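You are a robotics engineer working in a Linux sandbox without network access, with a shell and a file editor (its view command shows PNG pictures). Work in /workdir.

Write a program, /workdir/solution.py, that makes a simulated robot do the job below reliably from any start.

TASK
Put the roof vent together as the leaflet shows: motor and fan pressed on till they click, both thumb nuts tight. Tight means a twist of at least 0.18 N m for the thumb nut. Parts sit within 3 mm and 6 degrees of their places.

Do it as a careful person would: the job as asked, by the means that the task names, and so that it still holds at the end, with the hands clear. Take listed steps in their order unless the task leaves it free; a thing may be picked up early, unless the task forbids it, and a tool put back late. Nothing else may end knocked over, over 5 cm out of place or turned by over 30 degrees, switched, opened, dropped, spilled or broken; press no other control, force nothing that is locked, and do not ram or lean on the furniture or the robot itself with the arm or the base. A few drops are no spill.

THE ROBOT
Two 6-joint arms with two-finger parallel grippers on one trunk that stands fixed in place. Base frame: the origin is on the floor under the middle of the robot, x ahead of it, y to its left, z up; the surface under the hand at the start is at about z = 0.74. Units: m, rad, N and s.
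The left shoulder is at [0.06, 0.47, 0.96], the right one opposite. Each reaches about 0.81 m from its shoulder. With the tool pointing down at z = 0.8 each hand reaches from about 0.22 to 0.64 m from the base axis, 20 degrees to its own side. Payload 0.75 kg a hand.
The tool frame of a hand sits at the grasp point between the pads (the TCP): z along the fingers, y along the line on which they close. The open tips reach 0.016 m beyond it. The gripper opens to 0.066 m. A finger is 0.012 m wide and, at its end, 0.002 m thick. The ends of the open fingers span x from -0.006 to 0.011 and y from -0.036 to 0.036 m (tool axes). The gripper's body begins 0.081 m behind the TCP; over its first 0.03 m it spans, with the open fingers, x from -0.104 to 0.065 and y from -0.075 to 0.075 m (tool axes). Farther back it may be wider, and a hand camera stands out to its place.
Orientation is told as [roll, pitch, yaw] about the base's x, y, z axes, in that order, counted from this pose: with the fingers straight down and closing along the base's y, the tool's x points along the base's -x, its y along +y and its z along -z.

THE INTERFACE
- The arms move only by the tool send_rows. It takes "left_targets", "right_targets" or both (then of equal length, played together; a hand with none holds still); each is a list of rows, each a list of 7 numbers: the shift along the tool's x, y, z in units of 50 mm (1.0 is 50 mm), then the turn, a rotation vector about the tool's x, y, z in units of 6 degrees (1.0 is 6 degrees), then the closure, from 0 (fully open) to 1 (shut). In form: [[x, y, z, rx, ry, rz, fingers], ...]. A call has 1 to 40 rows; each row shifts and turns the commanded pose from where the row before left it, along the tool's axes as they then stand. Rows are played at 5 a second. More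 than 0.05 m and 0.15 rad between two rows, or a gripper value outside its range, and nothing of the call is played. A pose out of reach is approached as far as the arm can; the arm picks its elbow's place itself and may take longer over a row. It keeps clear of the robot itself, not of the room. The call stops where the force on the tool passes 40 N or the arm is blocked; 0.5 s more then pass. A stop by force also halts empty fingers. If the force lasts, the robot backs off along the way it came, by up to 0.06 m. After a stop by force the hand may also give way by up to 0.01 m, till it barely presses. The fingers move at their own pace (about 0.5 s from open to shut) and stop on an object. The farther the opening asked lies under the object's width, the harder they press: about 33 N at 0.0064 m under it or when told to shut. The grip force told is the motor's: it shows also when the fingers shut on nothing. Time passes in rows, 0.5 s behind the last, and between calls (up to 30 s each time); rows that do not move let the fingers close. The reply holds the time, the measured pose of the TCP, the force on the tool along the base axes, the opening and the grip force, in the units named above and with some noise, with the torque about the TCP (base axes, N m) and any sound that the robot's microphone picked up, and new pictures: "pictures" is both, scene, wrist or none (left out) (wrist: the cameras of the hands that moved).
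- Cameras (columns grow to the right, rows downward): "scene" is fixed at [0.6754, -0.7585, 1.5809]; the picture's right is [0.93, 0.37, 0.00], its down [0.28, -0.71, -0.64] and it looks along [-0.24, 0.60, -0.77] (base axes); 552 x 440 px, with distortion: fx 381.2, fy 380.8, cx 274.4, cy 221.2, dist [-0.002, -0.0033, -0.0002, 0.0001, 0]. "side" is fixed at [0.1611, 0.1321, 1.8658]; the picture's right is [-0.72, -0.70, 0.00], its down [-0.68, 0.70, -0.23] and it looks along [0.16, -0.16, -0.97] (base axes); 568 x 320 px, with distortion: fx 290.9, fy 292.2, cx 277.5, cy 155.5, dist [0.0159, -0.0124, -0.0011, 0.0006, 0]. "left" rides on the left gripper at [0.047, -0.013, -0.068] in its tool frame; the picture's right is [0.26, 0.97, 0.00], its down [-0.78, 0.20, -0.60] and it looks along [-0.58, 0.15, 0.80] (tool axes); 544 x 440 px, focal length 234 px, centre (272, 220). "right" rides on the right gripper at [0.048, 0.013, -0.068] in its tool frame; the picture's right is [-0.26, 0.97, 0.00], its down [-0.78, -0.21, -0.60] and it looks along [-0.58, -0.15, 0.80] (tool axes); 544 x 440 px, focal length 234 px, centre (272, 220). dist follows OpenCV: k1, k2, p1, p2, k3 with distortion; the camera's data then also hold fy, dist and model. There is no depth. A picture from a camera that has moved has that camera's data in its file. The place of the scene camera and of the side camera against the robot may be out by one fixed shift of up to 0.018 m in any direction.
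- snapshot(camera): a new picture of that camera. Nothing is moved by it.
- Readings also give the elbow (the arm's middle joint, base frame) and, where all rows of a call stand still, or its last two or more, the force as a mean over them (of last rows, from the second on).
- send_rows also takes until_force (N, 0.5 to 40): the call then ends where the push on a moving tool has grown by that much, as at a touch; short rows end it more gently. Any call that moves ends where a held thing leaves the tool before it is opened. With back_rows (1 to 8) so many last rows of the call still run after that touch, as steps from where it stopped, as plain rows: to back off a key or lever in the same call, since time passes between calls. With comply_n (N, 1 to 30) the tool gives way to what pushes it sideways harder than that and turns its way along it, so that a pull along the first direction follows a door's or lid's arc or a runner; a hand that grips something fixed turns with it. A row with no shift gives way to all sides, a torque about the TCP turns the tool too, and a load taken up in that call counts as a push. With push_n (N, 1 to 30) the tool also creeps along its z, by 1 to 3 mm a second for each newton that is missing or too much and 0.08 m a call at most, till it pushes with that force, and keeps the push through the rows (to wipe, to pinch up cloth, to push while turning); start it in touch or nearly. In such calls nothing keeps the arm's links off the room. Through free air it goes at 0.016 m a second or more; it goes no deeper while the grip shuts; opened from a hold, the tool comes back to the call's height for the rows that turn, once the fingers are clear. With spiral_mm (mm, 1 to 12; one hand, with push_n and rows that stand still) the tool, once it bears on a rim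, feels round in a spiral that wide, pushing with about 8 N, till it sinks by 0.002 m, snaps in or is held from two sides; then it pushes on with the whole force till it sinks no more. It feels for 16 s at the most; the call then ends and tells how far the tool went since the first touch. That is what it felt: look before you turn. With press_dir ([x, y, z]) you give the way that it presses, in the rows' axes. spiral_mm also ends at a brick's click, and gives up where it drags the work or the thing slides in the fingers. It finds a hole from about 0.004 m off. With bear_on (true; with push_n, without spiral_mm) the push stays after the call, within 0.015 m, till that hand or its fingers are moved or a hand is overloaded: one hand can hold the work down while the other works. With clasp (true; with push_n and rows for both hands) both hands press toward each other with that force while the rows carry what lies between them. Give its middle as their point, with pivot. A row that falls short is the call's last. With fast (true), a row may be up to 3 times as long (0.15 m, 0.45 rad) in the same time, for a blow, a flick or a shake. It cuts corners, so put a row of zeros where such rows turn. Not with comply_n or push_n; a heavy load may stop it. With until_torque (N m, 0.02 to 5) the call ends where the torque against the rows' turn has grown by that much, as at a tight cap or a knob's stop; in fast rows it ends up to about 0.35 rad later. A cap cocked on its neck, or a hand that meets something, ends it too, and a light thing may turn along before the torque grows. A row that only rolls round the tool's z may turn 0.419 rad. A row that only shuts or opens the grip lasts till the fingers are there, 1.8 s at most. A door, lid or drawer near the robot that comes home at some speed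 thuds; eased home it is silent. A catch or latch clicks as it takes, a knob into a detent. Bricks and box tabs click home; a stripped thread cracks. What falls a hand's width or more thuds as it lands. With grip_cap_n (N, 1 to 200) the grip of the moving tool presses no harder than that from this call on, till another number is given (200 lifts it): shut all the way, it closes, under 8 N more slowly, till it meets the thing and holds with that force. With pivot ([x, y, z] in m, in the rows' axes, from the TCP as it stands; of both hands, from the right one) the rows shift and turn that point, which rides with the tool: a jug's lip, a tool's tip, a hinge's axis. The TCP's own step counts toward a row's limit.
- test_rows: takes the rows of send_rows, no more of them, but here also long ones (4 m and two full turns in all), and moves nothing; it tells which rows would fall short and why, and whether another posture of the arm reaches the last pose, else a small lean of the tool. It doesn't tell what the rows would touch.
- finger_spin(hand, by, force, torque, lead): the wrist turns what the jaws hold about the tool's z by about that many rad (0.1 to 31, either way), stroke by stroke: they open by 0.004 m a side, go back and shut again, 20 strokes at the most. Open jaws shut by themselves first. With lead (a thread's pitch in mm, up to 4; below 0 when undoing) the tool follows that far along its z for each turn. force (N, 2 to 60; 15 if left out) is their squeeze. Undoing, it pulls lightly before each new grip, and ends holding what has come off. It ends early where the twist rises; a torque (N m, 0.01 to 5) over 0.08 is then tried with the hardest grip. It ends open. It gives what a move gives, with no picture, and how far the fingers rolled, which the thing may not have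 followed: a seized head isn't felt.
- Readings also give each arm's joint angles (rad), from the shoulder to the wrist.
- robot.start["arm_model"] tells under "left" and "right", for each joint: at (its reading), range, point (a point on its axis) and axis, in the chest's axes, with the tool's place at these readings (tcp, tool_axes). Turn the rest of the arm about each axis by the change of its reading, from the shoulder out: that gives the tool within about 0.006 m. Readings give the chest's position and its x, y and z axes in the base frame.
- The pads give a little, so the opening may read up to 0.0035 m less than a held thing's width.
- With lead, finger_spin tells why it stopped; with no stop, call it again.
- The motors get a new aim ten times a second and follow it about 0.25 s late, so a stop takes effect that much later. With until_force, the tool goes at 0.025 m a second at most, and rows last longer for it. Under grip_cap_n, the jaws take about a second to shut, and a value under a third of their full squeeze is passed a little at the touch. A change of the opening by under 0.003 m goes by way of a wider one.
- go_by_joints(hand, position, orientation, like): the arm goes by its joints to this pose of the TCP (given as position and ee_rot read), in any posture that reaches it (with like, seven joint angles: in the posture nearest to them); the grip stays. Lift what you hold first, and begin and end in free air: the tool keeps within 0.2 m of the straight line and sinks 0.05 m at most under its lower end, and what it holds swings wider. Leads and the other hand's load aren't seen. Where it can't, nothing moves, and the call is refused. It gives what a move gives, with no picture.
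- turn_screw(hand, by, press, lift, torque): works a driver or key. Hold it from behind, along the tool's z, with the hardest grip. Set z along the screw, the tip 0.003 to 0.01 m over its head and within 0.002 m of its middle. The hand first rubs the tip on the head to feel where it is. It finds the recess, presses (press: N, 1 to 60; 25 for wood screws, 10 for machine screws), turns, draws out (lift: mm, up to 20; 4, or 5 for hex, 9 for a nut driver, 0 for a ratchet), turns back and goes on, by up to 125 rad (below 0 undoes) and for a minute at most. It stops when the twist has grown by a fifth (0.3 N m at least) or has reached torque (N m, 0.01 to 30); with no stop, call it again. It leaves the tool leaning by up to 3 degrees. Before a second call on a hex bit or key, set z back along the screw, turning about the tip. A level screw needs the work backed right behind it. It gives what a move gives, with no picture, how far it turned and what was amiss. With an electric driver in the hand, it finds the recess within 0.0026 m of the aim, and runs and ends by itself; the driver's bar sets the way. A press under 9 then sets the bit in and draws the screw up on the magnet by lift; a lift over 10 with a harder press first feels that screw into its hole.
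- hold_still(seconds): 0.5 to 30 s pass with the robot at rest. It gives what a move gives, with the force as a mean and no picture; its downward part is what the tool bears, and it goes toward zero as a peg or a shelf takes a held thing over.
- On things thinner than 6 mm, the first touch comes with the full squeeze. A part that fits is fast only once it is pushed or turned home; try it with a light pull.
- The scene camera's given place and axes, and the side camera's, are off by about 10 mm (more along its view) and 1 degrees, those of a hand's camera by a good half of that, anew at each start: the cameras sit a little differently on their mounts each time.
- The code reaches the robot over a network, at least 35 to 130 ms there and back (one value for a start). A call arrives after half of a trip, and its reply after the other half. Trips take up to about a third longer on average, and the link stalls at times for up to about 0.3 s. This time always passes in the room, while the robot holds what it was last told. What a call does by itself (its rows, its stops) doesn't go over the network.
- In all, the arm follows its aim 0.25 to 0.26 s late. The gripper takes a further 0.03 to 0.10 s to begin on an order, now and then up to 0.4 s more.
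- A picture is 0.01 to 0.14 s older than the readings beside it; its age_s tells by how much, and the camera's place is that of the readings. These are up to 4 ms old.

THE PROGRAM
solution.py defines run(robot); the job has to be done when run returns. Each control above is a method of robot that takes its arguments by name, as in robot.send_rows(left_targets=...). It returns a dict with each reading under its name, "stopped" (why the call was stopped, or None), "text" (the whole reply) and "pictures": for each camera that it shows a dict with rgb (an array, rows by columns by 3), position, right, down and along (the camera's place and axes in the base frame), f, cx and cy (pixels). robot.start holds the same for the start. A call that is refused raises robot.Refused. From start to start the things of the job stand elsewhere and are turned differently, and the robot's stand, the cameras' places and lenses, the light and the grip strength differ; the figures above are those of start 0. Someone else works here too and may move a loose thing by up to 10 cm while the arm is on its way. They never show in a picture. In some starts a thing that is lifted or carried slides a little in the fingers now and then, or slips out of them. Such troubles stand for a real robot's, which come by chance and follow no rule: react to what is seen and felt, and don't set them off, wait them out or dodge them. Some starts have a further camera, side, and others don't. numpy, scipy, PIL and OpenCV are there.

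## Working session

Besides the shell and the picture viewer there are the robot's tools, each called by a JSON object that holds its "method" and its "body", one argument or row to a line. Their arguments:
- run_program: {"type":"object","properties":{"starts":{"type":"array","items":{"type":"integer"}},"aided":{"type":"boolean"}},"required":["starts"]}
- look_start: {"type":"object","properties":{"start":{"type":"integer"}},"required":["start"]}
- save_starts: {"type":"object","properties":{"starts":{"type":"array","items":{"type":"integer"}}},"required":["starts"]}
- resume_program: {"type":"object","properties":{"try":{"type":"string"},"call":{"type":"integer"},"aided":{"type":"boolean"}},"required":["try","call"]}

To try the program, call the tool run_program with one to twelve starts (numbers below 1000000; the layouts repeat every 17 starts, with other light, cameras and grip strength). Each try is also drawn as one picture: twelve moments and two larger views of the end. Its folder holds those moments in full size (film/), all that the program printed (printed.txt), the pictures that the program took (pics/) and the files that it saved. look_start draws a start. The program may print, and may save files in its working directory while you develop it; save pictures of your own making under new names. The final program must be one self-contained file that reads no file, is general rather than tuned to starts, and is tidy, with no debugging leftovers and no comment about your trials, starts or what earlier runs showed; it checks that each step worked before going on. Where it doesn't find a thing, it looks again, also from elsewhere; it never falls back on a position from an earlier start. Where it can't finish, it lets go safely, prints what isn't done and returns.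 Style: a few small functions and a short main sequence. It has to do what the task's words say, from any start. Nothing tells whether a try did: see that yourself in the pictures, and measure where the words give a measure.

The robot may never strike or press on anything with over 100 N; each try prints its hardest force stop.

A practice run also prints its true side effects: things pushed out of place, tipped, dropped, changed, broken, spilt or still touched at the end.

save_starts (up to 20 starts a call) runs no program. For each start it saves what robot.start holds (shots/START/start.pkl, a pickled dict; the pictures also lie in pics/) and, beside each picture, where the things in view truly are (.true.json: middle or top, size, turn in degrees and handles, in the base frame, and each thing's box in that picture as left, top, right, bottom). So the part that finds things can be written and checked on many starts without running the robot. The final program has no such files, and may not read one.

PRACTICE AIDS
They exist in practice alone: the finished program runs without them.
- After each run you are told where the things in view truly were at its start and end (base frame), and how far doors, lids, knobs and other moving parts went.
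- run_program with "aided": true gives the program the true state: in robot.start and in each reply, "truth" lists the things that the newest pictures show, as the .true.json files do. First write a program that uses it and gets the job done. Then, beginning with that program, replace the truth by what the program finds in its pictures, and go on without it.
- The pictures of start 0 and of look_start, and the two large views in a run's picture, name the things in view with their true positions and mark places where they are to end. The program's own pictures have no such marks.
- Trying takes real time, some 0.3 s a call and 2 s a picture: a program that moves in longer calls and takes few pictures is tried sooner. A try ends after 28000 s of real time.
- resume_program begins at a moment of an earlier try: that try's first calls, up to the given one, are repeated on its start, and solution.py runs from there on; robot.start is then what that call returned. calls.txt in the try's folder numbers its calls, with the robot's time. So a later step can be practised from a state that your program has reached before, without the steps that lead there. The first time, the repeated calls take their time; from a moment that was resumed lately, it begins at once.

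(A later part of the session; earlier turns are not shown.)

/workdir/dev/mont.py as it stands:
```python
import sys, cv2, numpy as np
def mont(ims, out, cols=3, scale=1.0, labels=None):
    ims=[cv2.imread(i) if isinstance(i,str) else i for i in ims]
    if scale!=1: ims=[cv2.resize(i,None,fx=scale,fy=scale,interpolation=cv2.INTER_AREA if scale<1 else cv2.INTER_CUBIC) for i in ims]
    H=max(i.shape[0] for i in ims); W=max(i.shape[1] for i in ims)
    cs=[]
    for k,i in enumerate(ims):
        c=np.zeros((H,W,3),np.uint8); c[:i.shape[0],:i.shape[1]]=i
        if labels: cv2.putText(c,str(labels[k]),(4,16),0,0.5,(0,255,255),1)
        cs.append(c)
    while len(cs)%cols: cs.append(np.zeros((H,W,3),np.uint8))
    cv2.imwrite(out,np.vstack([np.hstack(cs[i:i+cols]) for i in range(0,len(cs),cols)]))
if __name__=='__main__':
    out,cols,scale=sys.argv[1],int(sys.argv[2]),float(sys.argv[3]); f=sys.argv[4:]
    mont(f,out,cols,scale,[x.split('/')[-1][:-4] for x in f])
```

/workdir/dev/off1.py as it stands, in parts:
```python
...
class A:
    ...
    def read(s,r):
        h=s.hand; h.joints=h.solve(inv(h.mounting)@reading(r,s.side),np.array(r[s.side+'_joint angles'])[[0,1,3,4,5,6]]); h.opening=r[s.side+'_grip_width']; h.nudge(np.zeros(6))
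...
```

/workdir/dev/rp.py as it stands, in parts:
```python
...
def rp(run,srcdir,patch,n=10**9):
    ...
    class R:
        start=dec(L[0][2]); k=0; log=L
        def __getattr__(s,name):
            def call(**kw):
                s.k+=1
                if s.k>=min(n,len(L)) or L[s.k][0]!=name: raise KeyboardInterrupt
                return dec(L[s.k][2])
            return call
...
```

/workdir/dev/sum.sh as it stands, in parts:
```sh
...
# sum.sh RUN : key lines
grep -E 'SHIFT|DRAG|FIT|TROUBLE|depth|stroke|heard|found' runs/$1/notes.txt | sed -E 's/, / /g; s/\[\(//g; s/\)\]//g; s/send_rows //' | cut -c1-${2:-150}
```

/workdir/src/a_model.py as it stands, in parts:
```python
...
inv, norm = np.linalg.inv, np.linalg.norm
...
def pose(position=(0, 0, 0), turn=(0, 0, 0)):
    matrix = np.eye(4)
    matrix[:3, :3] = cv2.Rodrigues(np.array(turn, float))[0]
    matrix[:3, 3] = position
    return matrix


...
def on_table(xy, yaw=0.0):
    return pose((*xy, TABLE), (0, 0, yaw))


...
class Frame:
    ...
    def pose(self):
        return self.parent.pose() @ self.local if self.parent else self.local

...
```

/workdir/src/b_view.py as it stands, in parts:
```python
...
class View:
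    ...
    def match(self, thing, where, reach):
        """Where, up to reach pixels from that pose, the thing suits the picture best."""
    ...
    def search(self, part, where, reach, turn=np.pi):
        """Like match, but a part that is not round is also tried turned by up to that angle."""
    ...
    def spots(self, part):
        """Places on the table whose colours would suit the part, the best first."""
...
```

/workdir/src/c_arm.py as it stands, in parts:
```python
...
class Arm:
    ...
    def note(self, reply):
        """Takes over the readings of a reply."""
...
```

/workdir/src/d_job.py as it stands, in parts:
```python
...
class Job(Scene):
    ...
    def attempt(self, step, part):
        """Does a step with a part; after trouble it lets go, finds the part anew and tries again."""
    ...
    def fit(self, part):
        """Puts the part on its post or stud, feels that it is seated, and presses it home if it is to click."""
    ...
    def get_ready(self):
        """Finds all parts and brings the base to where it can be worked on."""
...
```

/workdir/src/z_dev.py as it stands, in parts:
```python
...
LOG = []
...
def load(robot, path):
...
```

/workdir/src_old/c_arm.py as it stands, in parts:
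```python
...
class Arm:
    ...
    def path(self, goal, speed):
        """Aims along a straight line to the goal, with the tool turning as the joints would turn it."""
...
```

{"method": "run_program", "body": {
  "starts": [103,104,109,113,114,115],
  "aided": true
}}

```text
start 103: the program ran to its end; ended at 1732 s after 1336 calls; force stops 0; side effects: none; picture: runs/033_start103/film.png
truly, at the start (base frame, m): vent base middle [0.535, -0.027, 0.794], turned -95.0 degrees; fly screen middle [0.44, 0.182, 0.749], turned -76.0 degrees; vent dome middle [0.665, -0.328, 0.765], turned -177.0 degrees; spacer middle [0.367, 0.083, 0.76], turned 94.0 degrees; spacer middle [0.388, -0.025, 0.76], turned 114.0 degrees; fan motor middle [0.305, -0.019, 0.76], turned 104.0 degrees; fan middle [0.584, 0.406, 0.753], turned -134.0 degrees; thumb nut middle [0.44, -0.219, 0.747], turned 55.0 degrees; thumb nut middle [0.373, -0.461, 0.747], turned -139.0 degrees
truly, at the end (base frame, m): vent base middle [0.414, 0.024, 0.794], turned -71.0 degrees; fly screen middle [0.414, 0.024, 0.758], turned -173.0 degrees; vent dome middle [0.414, 0.023, 0.845], turned -71.0 degrees; spacer middle [0.387, 0.101, 0.81], turned 88.0 degrees; spacer middle [0.441, -0.053, 0.81], turned 148.0 degrees; fan motor middle [0.414, 0.024, 0.788], turned 108.0 degrees; fan middle [0.412, 0.024, 0.81], turned -175.0 degrees; thumb nut middle [0.387, 0.102, 0.842], turned 91.0 degrees
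trouble at 1162 tighten nut the base is not where it was
The vent is put together.

start 104: the program ran to its end; ended at 1711 s after 1410 calls; force stops 0; side effects: none; picture: runs/033_start104/film.png
truly, at the start (base frame, m): vent base middle [0.474, 0.087, 0.794], turned 84.0 degrees; fly screen middle [0.496, 0.324, 0.749], turned -87.0 degrees; vent dome middle [0.544, -0.27, 0.765], turned 6.0 degrees; spacer middle [0.635, -0.077, 0.76], turned 35.0 degrees; spacer middle [0.339, -0.252, 0.76], turned -79.0 degrees; fan motor middle [0.273, 0.093, 0.76], turned -155.0 degrees; fan middle [0.345, 0.409, 0.753], turned -160.0 degrees; thumb nut middle [0.508, -0.069, 0.747], turned 5.0 degrees; thumb nut middle [0.343, -0.09, 0.747], turned 164.0 degrees
truly, at the end (base frame, m): vent base middle [0.345, -0.013, 0.794], turned 84.0 degrees; fly screen middle [0.345, -0.013, 0.758], turned -127.0 degrees; vent dome middle [0.345, -0.011, 0.845], turned 83.0 degrees; spacer middle [0.355, 0.069, 0.81], turned -27.0 degrees; spacer middle [0.337, -0.093, 0.81], turned -52.0 degrees; fan motor middle [0.345, -0.013, 0.788], turned -152.0 degrees; fan middle [0.344, -0.011, 0.81], turned 137.0 degrees; thumb nut middle [0.354, 0.069, 0.842], turned -60.0 degrees; thumb nut middle [0.336, -0.094, 0.842], turned -130.0 degrees
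trouble at 380 fit motor stopped in row 3 (left hand): the held thing left the tool; the comman
The vent is put together.

start 109: the program ran to its end; ended at 1546 s after 1262 calls; force stops 0; side effects: none; picture: runs/033_start109/film.png
truly, at the start (base frame, m): vent base middle [0.412, -0.005, 0.794], turned 93.0 degrees; fly screen middle [0.458, 0.279, 0.749], turned -171.0 degrees; vent dome middle [0.425, -0.25, 0.765], turned 97.0 degrees; spacer middle [0.552, 0.025, 0.76], turned 143.0 degrees; spacer middle [0.28, 0.043, 0.76], turned -25.0 degrees; fan motor middle [0.325, 0.177, 0.76], turned -152.0 degrees; fan middle [0.303, 0.366, 0.753], turned 143.0 degrees; thumb nut middle [0.318, -0.408, 0.747], turned -33.0 degrees; thumb nut middle [0.224, -0.214, 0.747], turned 95.0 degrees
truly, at the end (base frame, m): vent base middle [0.386, 0.026, 0.794], turned 81.0 degrees; fly screen middle [0.386, 0.025, 0.758], turned -110.0 degrees; vent dome middle [0.386, 0.025, 0.845], turned 80.0 degrees; spacer middle [0.373, -0.054, 0.81], turned 121.0 degrees; spacer middle [0.4, 0.106, 0.81], turned -43.0 degrees; fan motor middle [0.386, 0.026, 0.788], turned -87.0 degrees; fan middle [0.386, 0.028, 0.81], turned 111.0 degrees; thumb nut middle [0.373, -0.055, 0.842], turned -35.0 degrees; thumb nut middle [0.4, 0.107, 0.842], turned 122.0 degrees
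The vent is put together.

start 113: the program ran to its end; ended at 2070 s after 1779 calls; force stops 0; side effects: none; picture: runs/033_start113/film.png
truly, at the start (base frame, m): vent base middle [0.575, 0.073, 0.794], turned 12.0 degrees; fly screen middle [0.657, 0.317, 0.749], turned 57.0 degrees; vent dome middle [0.562, -0.259, 0.765], turned 112.0 degrees; spacer middle [0.304, -0.288, 0.76], turned 74.0 degrees; spacer middle [0.375, -0.047, 0.76], turned 119.0 degrees; fan motor middle [0.387, 0.039, 0.76], turned 59.0 degrees; fan middle [0.375, 0.263, 0.753], turned -98.0 degrees; thumb nut middle [0.421, -0.494, 0.747], turned -23.0 degrees; thumb nut middle [0.44, -0.082, 0.747], turned 142.0 degrees
truly, at the end (base frame, m): vent base middle [0.343, 0.034, 0.794], turned 50.0 degrees; fly screen middle [0.343, 0.034, 0.758], turned 3.0 degrees; vent dome middle [0.343, 0.035, 0.845], turned -130.0 degrees; spacer middle [0.29, -0.029, 0.81], turned 89.0 degrees; spacer middle [0.396, 0.096, 0.81], turned 146.0 degrees; fan motor middle [0.343, 0.034, 0.788], turned 47.0 degrees; fan middle [0.342, 0.032, 0.81], turned -129.0 degrees; thumb nut middle [0.29, -0.029, 0.842], turned 9.0 degrees; thumb nut middle [0.396, 0.096, 0.842], turned 151.0 degrees
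trouble at 63 shift spacer the spacer is not where it was
trouble at 82 shift spacer the spacer is not where it was
trouble at 161 shift spacer the spacer is not where it was
trouble at 314 shift nut the nut is not where it was
trouble at 1277 fit dome the dome is not where it was
trouble at 1367 fit nut the nut is not where it was
The vent is put together.

start 114: the program ran to its end; ended at 2325 s after 1977 calls; force stops 0; side effects: none; picture: runs/033_start114/film.png
truly, at the start (base frame, m): vent base middle [0.517, 0.182, 0.794], turned -178.0 degrees; fly screen middle [0.612, 0.391, 0.749], turned -90.0 degrees; vent dome middle [0.537, -0.092, 0.765], turned -167.0 degrees; spacer middle [0.376, 0.106, 0.76], turned -18.0 degrees; spacer middle [0.358, -0.268, 0.76], turned -129.0 degrees; fan motor middle [0.489, 0.365, 0.76], turned -39.0 degrees; fan middle [0.369, 0.368, 0.753], turned -93.0 degrees; thumb nut middle [0.312, 0.043, 0.747], turned -90.0 degrees; thumb nut middle [0.326, -0.027, 0.747], turned -94.0 degrees
truly, at the end (base frame, m): vent base middle [0.361, 0.009, 0.794], turned -137.0 degrees; fly screen middle [0.361, 0.01, 0.758], turned -170.0 degrees; vent dome middle [0.361, 0.008, 0.845], turned -137.0 degrees; spacer middle [0.421, 0.065, 0.81], turned -94.0 degrees; spacer middle [0.301, -0.047, 0.81], turned -117.0 degrees; fan motor middle [0.361, 0.009, 0.788], turned -91.0 degrees; fan middle [0.36, 0.008, 0.81], turned -141.0 degrees; thumb nut middle [0.421, 0.065, 0.842], turned -174.0 degrees; thumb nut middle [0.301, -0.047, 0.842], turned -57.0 degrees
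trouble at 532 fit screen the screen is not where it was
trouble at 626 fit screen the base is not where it was
trouble at 840 fit screen the screen would not go on
trouble at 963 fit screen the base is not where it was
trouble at 1031 fit screen the screen is not where it was
The vent is put together.

start 115: the program ran to its end; ended at 1802 s after 1506 calls; force stops 0; side effects: none; picture: runs/033_start115/film.png
truly, at the start (base frame, m): vent base middle [0.528, -0.044, 0.794], turned -176.0 degrees; fly screen middle [0.552, 0.225, 0.749], turned -89.0 degrees; vent dome middle [0.553, -0.355, 0.765], turned 135.0 degrees; spacer middle [0.279, -0.114, 0.76], turned -105.0 degrees; spacer middle [0.383, 0.08, 0.76], turned 27.0 degrees; fan motor middle [0.303, 0.125, 0.76], turned 53.0 degrees; fan middle [0.366, 0.292, 0.753], turned 59.0 degrees; thumb nut middle [0.299, -0.251, 0.747], turned -123.0 degrees; thumb nut middle [0.382, 0.025, 0.747], turned -91.0 degrees
truly, at the end (base frame, m): vent base middle [0.352, 0.033, 0.794], turned -110.0 degrees; fly screen middle [0.352, 0.032, 0.758], turned -137.0 degrees; vent dome middle [0.353, 0.032, 0.845], turned -110.0 degrees; spacer middle [0.324, -0.044, 0.81], turned -111.0 degrees; spacer middle [0.381, 0.109, 0.81], turned -31.0 degrees; fan motor middle [0.352, 0.033, 0.788], turned 49.0 degrees; fan middle [0.354, 0.034, 0.81], turned 28.0 degrees; thumb nut middle [0.324, -0.044, 0.842], turned -131.0 degrees; thumb nut middle [0.381, 0.11, 0.842], turned -140.0 degrees
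trouble at 636 fit motor the motor is not where it was
trouble at 723 fit fan the fan is not where it was
The vent is put together.
```

```bash
cd /workdir; for s in 103 114; do echo == $s; grep -E 'TROUBLE|stroke' runs/033_start$s/notes.txt | sed -E 's/, / /g; s/\[\(//g; s/\)\]//g; s/\) \(/ /g' | cut -c1-140; done; for s in 103 104 109 113 114 115; do echo == $s $(grep -E 'depth|wiggle|FIT' runs/033_start$s/notes.txt | awk '$2=="FIT"{printf " | %s %s%s:",$3,substr($5,1,1),$7} $2=="depth"{printf " %s/%s",$3,$5} $2=="wiggle"{printf " w%s",$3}'); done
```

```text
== 103
#1046   stroke 0.0 0.054 99.2 [0.366 0.072 0.847] -149.0 0 0.839 [0.389 -0.091 0.848] -78.0 0 0.841 [0.378 -0.009 0.794] -82.0 0 0.74
#1056   stroke 0.0 0.057 98.4 [0.371 0.079 0.847] -103.0 0 0.839 [0.387 -0.085 0.849] -81.0 0 0.841 [0.379 -0.003 0.795] -84.0 0 0.74
#1066   stroke 0.0 0.058 97.5 [0.374 0.085 0.846] 1.0 0 0.839 [0.386 -0.079 0.848] -82.0 0 0.841 [0.38 0.003 0.795] -86.0 0 0.74
#1077   stroke 0.0 0.06 96.6 [0.379 0.092 0.846] 151.0 1 0.838 [0.386 -0.072 0.849] -84.0 0 0.841 [0.382 0.01 0.795] -87.0 0 0.74
#1087   stroke 0.0 0.063 95.8 [0.379 0.099 0.844] -92.0 0 0.836 [0.386 -0.065 0.848] -84.0 0 0.841 [0.383 0.017 0.795] -88.0 0 0.74
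#1118   stroke 0.0 0.063 94.9 [0.38 0.1 0.844] -19.0 0 0.837 [0.385 -0.064 0.849] -84.0 0 0.841 [0.383 0.019 0.795] -88.0 0 0.74
#1155   stroke 0.28 0.063 94.1 [0.386 0.102 0.842] 81.0 0 0.835 [0.385 -0.062 0.848] -86.0 0 0.841 [0.385 0.02 0.794] -90.0 0 0.74
#1161 TROUBLE tighten nut the base is not where it was
#1202   stroke 0.36 0.063 94.0 [0.38 0.118 0.843] 94.0 0 0.835 [0.441 -0.034 0.848] -64.0 0 0.841 [0.41 0.042 0.795] -68.0 0 0.74
#1247   stroke 0.0 0.089 99.2 [0.379 0.119 0.842] 93.0 0 0.835 [0.438 -0.034 0.847] 39.0 0 0.839 [0.409 0.042 0.794] -69.0 0 0.74
#1256   stroke 0.0 0.08 98.4 [0.38 0.117 0.842] 93.0 0 0.835 [0.438 -0.036 0.846] 83.0 0 0.838 [0.409 0.041 0.795] -69.0 0 0.74
#1265   stroke 0.0 0.08 97.5 [0.381 0.113 0.842] 93.0 0 0.835 [0.441 -0.04 0.845] 131.0 0 0.838 [0.411 0.036 0.795] -69.0 0 0.74
#1274   stroke 0.0 0.08 96.6 [0.384 0.104 0.842] 94.0 0 0.835 [0.446 -0.047 0.844] 173.0 0 0.837 [0.415 0.028 0.795] -68.0 0 0.74
#1283   stroke 0.0 0.079 95.7 [0.386 0.103 0.842] 94.0 0 0.835 [0.447 -0.049 0.843] -141.0 0 0.836 [0.416 0.027 0.794] -68.0 0 0.74
#1311   stroke 0.28 0.078 94.9 [0.387 0.102 0.842] 93.0 0 0.835 [0.444 -0.052 0.842] -87.0 0 0.835 [0.415 0.025 0.794] -69.0 0 0.74
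#1320   stroke 0.27 0.078 94.9 [0.387 0.101 0.842] 92.0 0 0.835 [0.442 -0.053 0.843] -91.0 0 0.835 [0.415 0.024 0.795] -70.0 0 0.74
== 114
#531 TROUBLE fit screen the screen is not where it was
#625 TROUBLE fit screen the base is not where it was
#839 TROUBLE fit screen the screen would not go on
#962 TROUBLE fit screen the base is not where it was
#1030 TROUBLE fit screen the screen is not where it was
#1703   stroke 0.0 0.102 99.2 [0.433 0.067 0.847] -29.0 0 0.839 [0.334 -0.065 0.848] -21.0 0 0.841 [0.383 0.001 0.795] -127.0 0 0.74
#1721   stroke 0.0 0.102 98.4 [0.435 0.069 0.846] 32.0 0 0.838 [0.336 -0.062 0.848] -21.0 0 0.841 [0.386 0.003 0.795] -127.0 0 0.74
#1733   stroke 0.0 0.098 97.5 [0.434 0.072 0.845] 94.0 0 0.838 [0.337 -0.061 0.848] -20.0 0 0.841 [0.385 0.005 0.794] -126.0 0 0.74
#1745   stroke 0.0 0.102 96.6 [0.434 0.074 0.844] 140.0 0 0.837 [0.337 -0.059 0.848] -20.0 0 0.841 [0.386 0.008 0.794] -126.0 0 0.74
#1757   stroke 0.0 0.099 95.8 [0.437 0.078 0.843] -175.0 0 0.836 [0.34 -0.054 0.848] -20.0 0 0.841 [0.388 0.012 0.794] -126.0 0 0.74
#1784   stroke 0.0 0.095 94.9 [0.436 0.08 0.842] -128.0 0 0.835 [0.34 -0.053 0.848] -20.0 0 0.841 [0.388 0.014 0.794] -126.0 0 0.74
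#1798   stroke 0.29 0.095 94.8 [0.435 0.082 0.842] -162.0 0 0.835 [0.339 -0.052 0.848] -20.0 0 0.841 [0.387 0.015 0.795] -126.0 0 0.74
#1806   stroke 0.36 0.095 94.8 [0.434 0.082 0.842] -162.0 0 0.835 [0.339 -0.051 0.848] -20.0 0 0.841 [0.387 0.016 0.795] -125.0 0 0.74
#1849   stroke 0.0 0.083 99.3 [0.432 0.079 0.842] -165.0 0 0.835 [0.332 -0.051 0.847] 144.0 0 0.839 [0.382 0.014 0.794] -128.0 0 0.74
#1858   stroke 0.0 0.084 98.4 [0.43 0.075 0.842] -166.0 0 0.835 [0.327 -0.052 0.846] -168.0 0 0.838 [0.378 0.011 0.794] -129.0 0 0.74
#1867   stroke 0.0 0.088 97.5 [0.429 0.074 0.842] -169.0 0 0.835 [0.32 -0.049 0.845] -122.0 0 0.838 [0.375 0.012 0.794] -132.0 0 0.74
#1879   stroke 0.0 0.085 96.6 [0.428 0.073 0.842] -169.0 0 0.835 [0.32 -0.05 0.844] -16.0 0 0.837 [0.374 0.012 0.794] -132.0 0 0.74
#1889   stroke 0.0 0.084 95.8 [0.428 0.073 0.842] -170.0 0 0.835 [0.317 -0.047 0.844] 36.0 0 0.836 [0.372 0.013 0.794] -133.0 0 0.74
#1915   stroke 0.0 0.084 94.9 [0.425 0.07 0.842] -171.0 0 0.835 [0.31 -0.048 0.843] 86.0 0 0.835 [0.367 0.011 0.794] -134.0 0 0.74
#1953   stroke 0.27 0.084 94.3 [0.425 0.068 0.843] -174.0 1 0.835 [0.306 -0.045 0.846] -54.0 1 0.838 [0.365 0.011 0.797] -136.0 1 0.739
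#1962   stroke 0.28 0.084 94.3 [0.421 0.065 0.842] -174.0 0 0.835 [0.301 -0.047 0.842] -57.0 0 0.835 [0.361 0.009 0.794] -137.0 0 0.74
== 103 | screen l0: 23.9/26 | motor r0: 7.0/8 | fan l4: 9.1/11 | spacer l0: 58.5/59 | spacer r0: 58.7/59 | dome r20: 17.8/17 | nut r20: 9.2/8 | nut r0: 9.4/8
== 104 | screen l0: 23.5/26 | motor l0: | motor l0: 6.6/8 | fan l0: w0.2 9.1/11 | spacer r0: 58.9/59 | spacer l0: 58.5/59 | dome r0: w3.9 14.7/17 | nut r0: 8.4/8 | nut r16: 9.0/8
== 109 | screen l0: 23.8/26 | motor l0: 6.2/8 | fan l4: w0.8 9.6/11 | spacer l24: w16.0 58.9/59 | spacer l0: 59.2/59 | dome r0: 16.7/17 | nut r0: 8.4/8 | nut r20: 8.0/8
== 113 | screen l0: w-0.1 23.3/26 | motor l0: 6.5/8 | fan l0: 9.2/11 | spacer r24: w1.4 58.8/59 | spacer r0: 57.1/59 | dome r0: | dome r0: 15.9/17 | nut r0: | nut r0: 7.8/8 | nut r24: 9.5/8
== 114 | screen l0: | screen l4: w7.9 w8.0 33.7/26 | screen l0: w4.9 w5.3 5.2/26 w5.2 w5.0 5.0/26 w5.2 w5.2 5.4/26 w4.4 w5.4 5.1/26 | screen l4: 34.4/26 | screen l0: | screen l0: 23.6/26 | motor l0: 7.2/8 | fan l4: 9.2/11 | spacer l0: 57.6/59 | spacer r0: 57.7/59 | dome r4: 17.1/17 | nut l0: w-0.3 6.7/8 | nut r0: 8.3/8
== 115 | screen l0: w-0.5 25.6/26 | motor l0: | motor l0: 6.6/8 | fan l0: | fan l0: 9.3/11 | spacer r0: 58.2/59 | spacer l0: 59.4/59 | dome r0: 17.0/17 | nut r0: 8.5/8 | nut l0: 8.2/8
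```

```bash
cd /workdir; cat > dev/moved.py <<'E'
"""list jumps of things between successive truths that are not near a hand's grip"""
import sys,pickle,numpy as np
for run in sys.argv[1:]:
    L=pickle.load(open('runs/%s/log.pkl'%run,'rb')); tr=[int(l.split()[0][1:]) for l in open('runs/%s/notes.txt'%run) if 'TROUBLE' in l]
    for k in tr:
        line=next(l for l in open('runs/%s/notes.txt'%run) if l.startswith('#%d TROUBLE'%k)); kind=line.split(' the ')[1].split()[0] if 'is not where' in line else line.split()[3]
        seq=[]
        for j in range(max(0,k-40),min(k+3,len(L))):
            t=str([([round(c*1e3) for c in x['centre']],round(x['yaw']),x['tilt']) for x in L[j][2].get('truth') or [] if x['name'].endswith(kind)]).replace(',','').replace('[','').replace(']','')
            if t and (not seq or seq[-1][1]!=t): seq.append((j,t))
        print(run[4:],k,line.split('TROUBLE')[1].strip()[:45],'|',*['%d:%s'%s for s in seq[-4:]])
E
python3 dev/moved.py 033_start103 033_start104 033_start113 033_start114 033_start115 | cut -c1-260
```

```text
start103 1161 tighten nut the base is not where it was | 1131:(384 20 795 -89 0) 1133:(384 20 794 -89 0) 1136:(385 20 794 -90 0) 1157:(410 42 794 -67 0)
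start104 379 fit motor stopped in row 3 (left hand): the h | 376:(309 217 777 -140 1) 377:(309 216 783 -140 1) 378:(311 230 761 -151 1) 379:(312 231 760 -151 0)
start113 62 shift spacer the spacer is not where it was | 22:(304 -288 760 74 0) (375 -47 760 119 0)
start113 81 shift spacer the spacer is not where it was | 41:(304 -288 760 74 0) (375 -47 760 119 0)
start113 160 shift spacer the spacer is not where it was | 142:(304 -262 766 78 0) (375 -47 760 119 0) 143:(305 -263 763 77 0) (375 -47 760 119 0) 144:(303 -263 760 77 0) (375 -47 760 119 0) 145:(303 -262 760 77 0) (375 -47 760 119 0)
start113 313 shift nut the nut is not where it was | 273:(421 -494 747 -23 0) (440 -82 747 142 0)
start113 1276 fit dome the dome is not where it was | 1236:(562 -259 765 112 0)
start113 1366 fit nut the nut is not where it was | 1326:(421 -494 747 -23 0) (381 -207 747 136 0)
start114 531 fit screen the screen is not where it was | 491:(612 391 749 -90 0)
start114 625 fit screen the base is not where it was | 615:(383 -4 794 -128 0) 620:(383 -6 794 -128 0) 621:(384 -7 795 -128 0) 622:(384 -9 794 -128 0)
start114 839 fit screen the screen would not go on | 838:(390 -8 805 128 1) 839:(388 -2 803 128 2) 840:(385 2 874 128 4) 841:(596 401 885 -96 3)
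start114 962 fit screen the base is not where it was | 947:(382 -7 794 -128 0) 952:(381 -7 795 -128 0) 953:(380 -7 794 -128 0) 960:(379 -6 794 -128 0)
start114 1030 fit screen the screen is not where it was | 990:(600 400 749 -98 0)
start115 635 fit motor the motor is not where it was | 595:(296 183 760 55 0)
start115 722 fit fan the fan is not where it was | 682:(411 266 753 54 0)
```

```bash
cd /workdir; awk '{k=substr($1,2)+0} k>=520 && k<=700' runs/033_start114/notes.txt | grep -vE ' down |test_rows' | sed -E 's/, / /g; s/\[\(//g; s/\)\]//g; s/\. +/ /g' | cut -c1-120
```

```text
#523   sight screen 0.6 [1.3 0.1 0 ] [ 0 -0 -0.]
#527   sight screen 0.59 [ 0.5 -0.4  0 ] [-0 0 -0.]
#531   sight screen 0.48 [-0.7 -3.5  0 ] [-0 -0 -0.]
#531 TROUBLE fit screen the screen is not where it was
#542   found screen 1.06 [0.606 0.399] 0
#544 FIT screen 0 left lean 4
#547   sight base 0.84 [-0 0 0.] [-0 -0 -0.]
#551   sight screen 0.67 [-2 -2.1  0 ] [0 0 0.]
#553   sight screen 0.61 [ 0.6 -0.9  0 ] [ 0 -0 -0.]
#559   sight screen 0.59 [ 0.7  4.6 -0 ] [-0 -0 -0.]
#563   sight screen 0.6 [0.8 0.5 0 ] [0 0 0.]
#569   sight screen 0.58 [0.4 0.4 0 ] [-0 -0 0.]
#570   width 0.0328 miss [ 0.3  0.4 -0.9] 0
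#571   sight screen 0.57 [1.1 3.1 0 ] [ 0 -0 0.]
#580   held [ 3.8  3.7 23.8] [-4.7 -0.2]
#584   sight screen 0.58 [ 3.9 -3 -2.4] [-1 -9 0.]
#584   sight base 0.66 [0 0 0.] [-0 -0 -0.]
#586   sight screen 0.71 [-0.3 -0.2 -3.2] [ 0 3 -0.]
#586   sight base 0.7 [0 0 0.] [-0 0 0.]
#590   sight screen 0.72 [0 0 0.] [ 0 -0 0.]
#590   sight base 0.62 [-1.2  0.3  0 ] [ 0 -0 -0.]
#595   sight screen 0.72 [0 0 0.] [ 0 0 -0.]
#595   sight base 0.64 [-0.5 -0.1  0 ] [ 0 0 -0.]
#604   wiggle 7.9
#605   wiggle 8.0
#613   depth 33.7 of 26 [0.383 -0.008 0.759] 147.0 1 0.749 [0.383 -0.009 0.794] -128.0 0 0.74
#625   sight screen 0.73 [-0 0 0.] [ 0 0 -0.]
#625   sight base 0.38 [-8.7 -1.4  0 ] [ 0 0 -0.]
#625 TROUBLE fit screen the base is not where it was
#629   sight screen 0.71 [ 0 0 -0.] [-0 -0 -0.]
#631   sight screen 0.72 [0 0 0.] [ 0 -0 0.]
#636   sight screen 0.72 [0 0 0.] [ 0 0 -0.]
#642   sight screen 0.72 [0 0 0.] [ 0 -0 -0.]
#668   found base 0.99 [ 0.381 -0.005] 51
#670 FIT screen 0 left lean 0
#674   sight base 0.85 [-1.7 -1 0 ] [0 0 2.]
#678   sight screen 0.68 [-3.9 11.1  0 ] [0 0 0.]
#680   sight screen 0.64 [ 1.7 -0.8 -0 ] [ 0 -0 -0.]
#685   sight screen 0.61 [ 1 -0.3  0 ] [-0 0 -0.]
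#690   sight screen 0.52 [-0.8 -3.9  0 ] [-0 0 0.]
#695   sight screen 0.59 [-4.5 -2.4  0 ] [-0 -0 0.]
#698   width 0.032 miss [ 0.7 -1.8 -1.1] 2
#699   sight screen 0.71 [-0.6  2.4 -3 ] [0 3 0.]
```

```bash
cd /workdir; python3 dev/mont.py view/m.png 3 0.42 runs/033_start113/o*_lost_* runs/033_start115/o*_lost_* runs/033_start103/o*_lost_*; python3 dev/mont.py view/m2.png 3 0.42 runs/033_start114/o*_lost_* runs/033_start114/o571_* runs/033_start114/o595_*; for s in 113 115; do grep -B3 TROUBLE runs/033_start$s/notes.txt | grep sight | cut -c1-70; done
```

```text
#62   sight spacer 0.26 [ 5.8 12.1  0. ] [0. 0. 0.]
#81   sight spacer 0.2 [ 1.8 -3.1  0. ] [0. 0. 0.]
#160   sight spacer 0.11 [-1.3 13.9  0. ] [0. 0. 0.]
#313   sight nut 0.1 [-13.7 -11.    0. ] [0. 0. 0.]
#1273   sight base 0.84 [1. 2. 0.] [-0.  0.  1.]
#1276   sight dome 0.32 [-8.9  9.   0. ] [ 0.  0. -5.]
#1362   sight base 0.72 [ 3.8 -1.3  0. ] [-0. -0. -1.]
#1366   sight nut 0.15 [-12.8  -9.5   0. ] [0. 0. 0.]
#633   sight motor 0.56 [-0.4 -0.5  0. ] [0. 0. 0.]
#635   sight motor 0.47 [ 0. -0.  0.] [-0. -0. -0.]
#718   sight base 0.71 [ 0.2  0.5 -0. ] [ 0.  0. -0.]
#722   sight fan 0.24 [-3.3 -5.1  0. ] [0. 0. 8.]
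```

View /workdir/view/m.png

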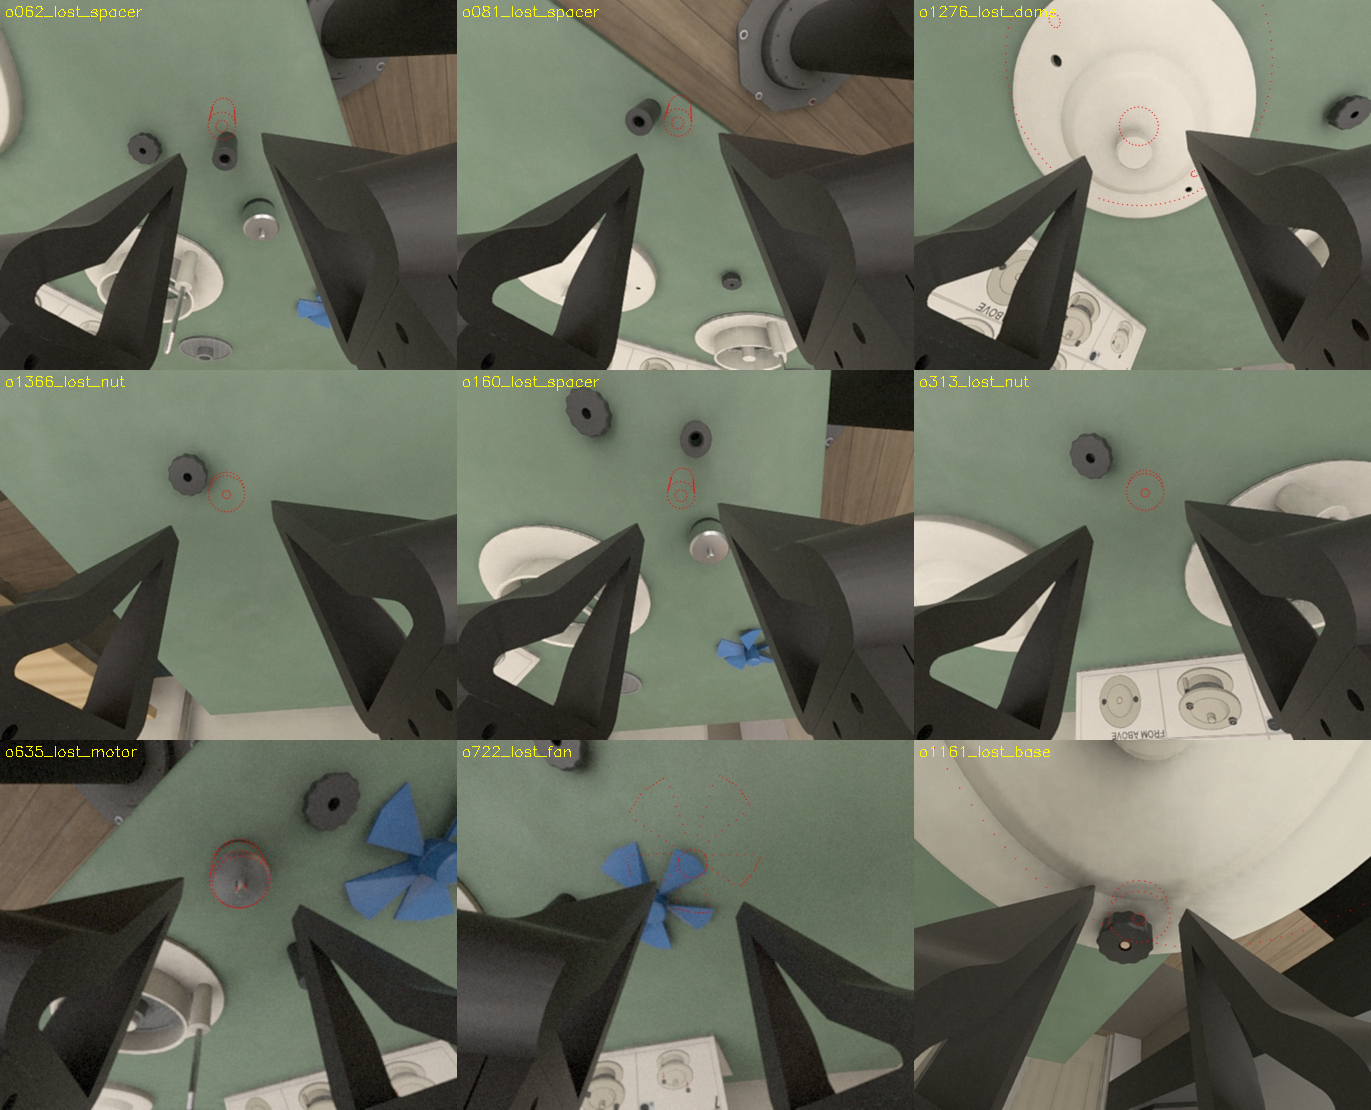

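View /workdir/view/m2.png

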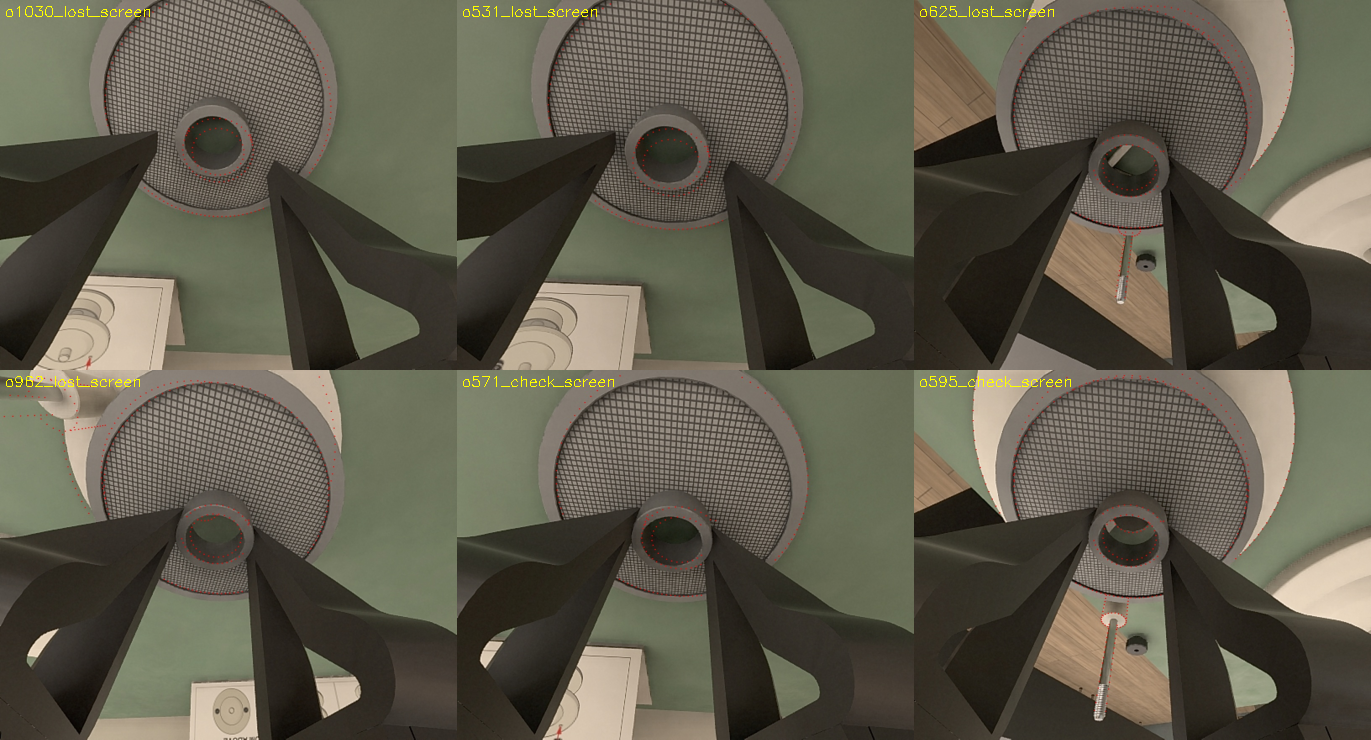

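```bash
cd /workdir; for s in 113 114 115 103 104 109; do echo $s $(grep calibrate runs/033_start$s/notes.txt | sed -E 's/#[0-9]+ +calibrate//; s/ +/ /g'); done; cat > dev/cal.py <<'E'
import sys,numpy as np
sys.path.insert(0,'/workdir/dev'); from rp import rp
np.set_printoptions(suppress=True,linewidth=170)
def patch(G,r):
    J=G['Job']; V=G['View']; fit=V.fit
    def f(v,s):
        fit(v,s); c=v.camera; h=c.parent
        if not hasattr(c,'c0'): c.c0=c0[id(c)]
        d=np.linalg.inv(c.c0)@c.local
        b=[p for p in v.parts if p in s]
        if len(sys.argv)<4 or (h.mounting[1,3]<0)==(sys.argv[3]=='r'): print(r.k,'LR'[int(h.mounting[1,3]<0)],(h.offsets*57.3).round(1),'sh',((h.parent.local[:3,3]-h.mounting[:3,3])*1e3).round(),'cam',(d[:3,3]*1e3).round(),(G['turn_of'](d)*57.3).round(1),*[(p.kind,(p.xy*1e3).round()) for p in b])
    V.fit=f; c0={}; ini=G['Arm'].__init__
    def i(s,*a): ini(s,*a); c0[id(s.camera)]=s.camera.local.copy()
    G['Arm'].__init__=i
    G['assemble']=lambda job:(job.get_ready(),[job.attempt(job.fit,p) for p in job.parts[1:]])
rp(sys.argv[1],'src_033',patch,int(sys.argv[2]))
E
cp -r src src_033; python3 dev/cal.py 033_start113 200 | sed 's/  */ /g; s/array//g' | cut -c1-150
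```

```text
113 0.85 [3.8 6.3] 0.85 [1.6 1.3] 0.84 [0. 0.] 0.85 [-0. 0.] 0.84 [0.7 0.6] 0.59 [33.9 34.1] 0.6 [31.8 24.7] 0.52 [32.2 35.7] 0.51 [33.6 24.7] 0.56 [30.8 24.2]
114 0.8 [-6.4 3.5] 0.83 [-2. -2.] 0.83 [ 0.6 -0.9] 0.82 [0.2 0.8] 0.84 [-0.6 1.3] 0.77 [ 6.1 -10.6] 0.85 [-1.3 2.2] 0.84 [-0. 0.] 0.83 [ 0. -0.] 0.85 [0. 0.]
115 0.64 [-5.6 0.1] 0.66 [-4.6 -1.1] 0.67 [-2. -0.3] 0.65 [-0.8 0.5] 0.67 [0.7 0.6] 0.86 [-0.1 16.4] 0.85 [ 0. -0.] 0.85 [0. 0.] 0.85 [0. 0.] 0.85 [0. 0.]
103 0.68 [4.7 0.9] 0.75 [ 7.6 -1.9] 0.81 [0.3 2.3] 0.85 [-0. 0.] 0.84 [-0.7 -1. ] 0.69 [-12.6 -24.1] 0.81 [ 7.8 -1.1] 0.81 [ 3.7 -2.6] 0.82 [-0. 0.] 0.83 [0.7 0.7]
104 0.8 [ 0.5 -1.6] 0.84 [-0.9 -0.4] 0.85 [ 0.4 -0.9] 0.86 [-0.2 -0.8] 0.83 [0.6 1.1] 0.8 [-5.7 -6.5] 0.84 [0. 0.] 0.82 [ 0. -0.] 0.84 [0. 0.] 0.84 [-2.4 0.8]
109 0.83 [5.2 0.6] 0.84 [1. 0.1] 0.84 [ 0.1 -1. ] 0.84 [-0.7 0.4] 0.85 [0. 0.] 0.8 [9.9 6.6] 0.84 [0.1 0.9] 0.84 [-0.2 -0.9] 0.84 [ 0.3 -0.7] 0.85 [-0. 0.]
4 L [0. 0. 0. 0. 0. 0.] sh [0. 0. 0.] cam [1. 2. 3.] [-0.1 -0.4 0.1]
6 L [ 0.7 0.1 0. -0.9 0.3 -0.3] sh [ 0. -1. 0.] cam [1. 2. 3.] [-0.1 -0.4 0.1] ('base', ([566., 62.]))
8 L [ 1.1 -0. 0.2 -1.2 0.4 1.3] sh [ 0. -1. 0.] cam [1. 2. 3.] [-0.2 -0.4 0.1] ('base', ([566., 63.]))
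10 L [ 1.1 0.1 -0.2 -1.5 0.8 2.7] sh [-0. -1. -1.] cam [1. 2. 3.] [-0.2 -0.5 0.1] ('base', ([566., 65.]))
12 L [ 1.2 -0.2 0. -1.5 0.9 2.9] sh [ 0. -1. -2.] cam [1. 2. 3.] [-0.1 -0.5 0.1] ('base', ([565., 65.]))
14 L [ 1.6 -0.2 0.3 -1.9 0.6 3.8] sh [-0. -1. -1.] cam [1. 2. 3.] [-0.1 -0.5 0.1] ('base', ([563., 63.]))
17 R [0. 0. 0. 0. 0. 0.] sh [0. 0. 0.] cam [ 3. 3. -1.] [ 0.2 -0.1 -0.4]
19 R [0. 0. 0. 0. 0. 0.] sh [0. 0. 0.] cam [ 3. 3. -1.] [ 0.3 -0.2 -0.4]Traceback (most recent call last):
  File "sol", line 905, in attempt
  File "sol", line 951, in shift
  File "sol", line 873, in lift
  File "sol", line 867, in pick
  File "sol", line 687, in check
Lost: the spacer is not where it was

During handling of the above exception, another exception occurred:

Traceback (most recent call last):
  File "/workdir/dev/cal.py", line 16, in <module>
    rp(sys.argv[1],'src_033',patch,int(sys.argv[2]))
    ~~^^^^^^^^^^^^^^^^^^^^^^^^^^^^^^^^^^^^^^^^^^^^^^
  File "/workdir/dev/rp.py", line 19, in rp
    try: G['assemble'](job)
         ~~~~~~~~~~~~~^^^^^
  File "/workdir/dev/cal.py", line 15, in <lambda>
    G['assemble']=lambda job:(job.get_ready(),[job.attempt(job.fit,p) for p in job.parts[1:]])
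                              ~~~~~~~~~~~~~^^
  File "sol", line 1119, in get_ready
  File "sol", line 993, in bring_base
  File "sol", line 906, in attempt
TypeError: catching classes that do not inherit from BaseException is not allowed
```

```bash
cd /workdir; sed -i 's/start=dec(L\[0\]\[2\]); k=0; log=L/start=dec(L[0][2]); k=0; log=L; Refused=OSError/' dev/rp.py; cat > dev/off.py <<'E'
"""offline access to logged pictures with the current src"""
import sys,pickle,os
def env(srcdir='src'):
    src=''.join(open('/workdir/%s/%s'%(srcdir,f)).read() for f in ('a_model.py','b_view.py','c_arm.py','d_job.py'))
    G=dict(LOG=[0],note=lambda*a:None,shot=lambda*a:None,save=lambda*a:None,true_of=lambda*a:[])
    exec(compile(src,'sol','exec'),G); return G
def load(run,G):
    import cv2
    L=pickle.load(open('/workdir/runs/%s/log.pkl'%run,'rb'))
    def dec(r): r=dict(r); r['pictures']={k:dict(p,rgb=cv2.imdecode(p['rgb'],1)) for k,p in r.get('pictures',{}).items()}; return r
    class R: start=dec(L[0][2]); Refused=OSError
    job=G['Job'](R())
    def view(k):
        r=dec(L[k][2]); side=list(r['pictures'])[0]; arm=job.arms[side=='right']; arm.note(r); arm.snapshot=lambda:r['pictures'][side]; return arm,job.view(arm)
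    return L,job,view
E
cat > dev/cal2.py <<'E'
import sys,numpy as np; sys.path.insert(0,'/workdir/dev'); import off
np.set_printoptions(suppress=True,linewidth=170); G=off.env(); globals().update({k:G[k] for k in ('DEG','on_table','placed','TABLE','norm','yaw_of')})
for run in sys.argv[1:]:
    L,job,view=off.load(run,G); base=job.base
    T={x['name'].split()[-1]:x for x in L[0][2]['truth']}
    last=max(int(l.split()[0][1:]) for l in open('/workdir/runs/%s/notes.txt'%run) if 'calibrate' in l)
    for k in [k for k in range(1,last+1) if L[k][2].get('pictures')]:
        arm,v=view(k)
        if arm.doubt==1 and not getattr(arm,'f',0): v.fit({f:v.match(f,f.pose(),45).pose for f in arm.hand.fingers}); arm.f=1; first=True
        else: first=False
        if first or (run.endswith('113') and arm.side=='right'):
            out=[]
            for s in v.spots(base)[:4]:
                r=v.search(base,on_table(s[:2]),10); w=min(('base','dome'),key=lambda n:norm(s[:2]-T[n]['centre'][:2])); d=norm(r.pose[:2,3]-T[w]['centre'][:2])
                out.append('%s+%.0f c%.2f s%.2f e%.0f'%(w if d<.08 else 'none',d*1e3,s[2],r.score,r.evidence))
            print(run[4:],k,arm.side,' | '.join(out))
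E
export OMP_NUM_THREADS=1; python3 dev/cal2.py 033_start{103,104,109,113,114,115} 031_start{0,3,7,8,14}
```

```text
start103 4 left base+29 c0.38 s0.75 e248
start103 17 right base+27 c0.87 s0.75 e275 | dome+21 c0.24 s0.40 e37
start104 4 left base+14 c0.65 s0.80 e305
start104 17 right base+9 c0.84 s0.81 e313
start109 4 left base+7 c0.55 s0.81 e278
start109 17 right base+12 c0.83 s0.81 e312 | dome+4 c0.22 s0.49 e50 | none+319 c0.20 s0.45 e59
start113 4 left base+19 c0.76 s0.83 e318
start113 17 right base+40 c0.31 s0.63 e194 | none+292 c0.23 s0.43 e58
start113 19 right base+33 c0.41 s0.71 e236
start113 21 right base+42 c0.29 s0.55 e146
start113 23 right base+26 c0.30 s0.59 e162
start113 25 right base+48 c0.24 s0.55 e131 | base+11 c0.22 s0.42 e68
start113 28 right base+39 c0.24 s0.51 e97
start113 31 right base+23 c0.25 s0.54 e123 | none+287 c0.23 s0.44 e77
start114 4 left base+19 c0.72 s0.72 e259 | dome+6 c0.47 s0.39 e43
start114 17 right base+12 c0.77 s0.80 e295 | none+339 c0.28 s0.45 e75
start115 4 left base+31 c0.27 s0.76 e209
start115 23 right base+4 c0.81 s0.85 e335 | dome+17 c0.26 s0.39 e31
start0 4 left base+25 c0.71 s0.74 e270 | none+250 c0.23 s0.47 e94 | none+403 c0.21 s0.36 e31
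start0 18 right base+6 c0.85 s0.84 e336 | none+258 c0.20 s0.41 e42
start3 4 left base+20 c0.57 s0.83 e229
start3 18 right base+8 c0.82 s0.82 e319 | none+282 c0.21 s0.46 e61
start7 4 left base+8 c0.66 s0.80 e298 | dome+8 c0.30 s0.49 e51
start7 17 right base+14 c0.85 s0.81 e314 | none+322 c0.26 s0.43 e62 | dome+6 c0.24 s0.47 e52
start8 4 left base+9 c0.60 s0.83 e317
start8 17 right base+4 c0.82 s0.83 e326 | none+275 c0.24 s0.42 e69
start14 4 left base+9 c0.75 s0.84 e322
start14 17 right base+10 c0.83 s0.84 e331
```

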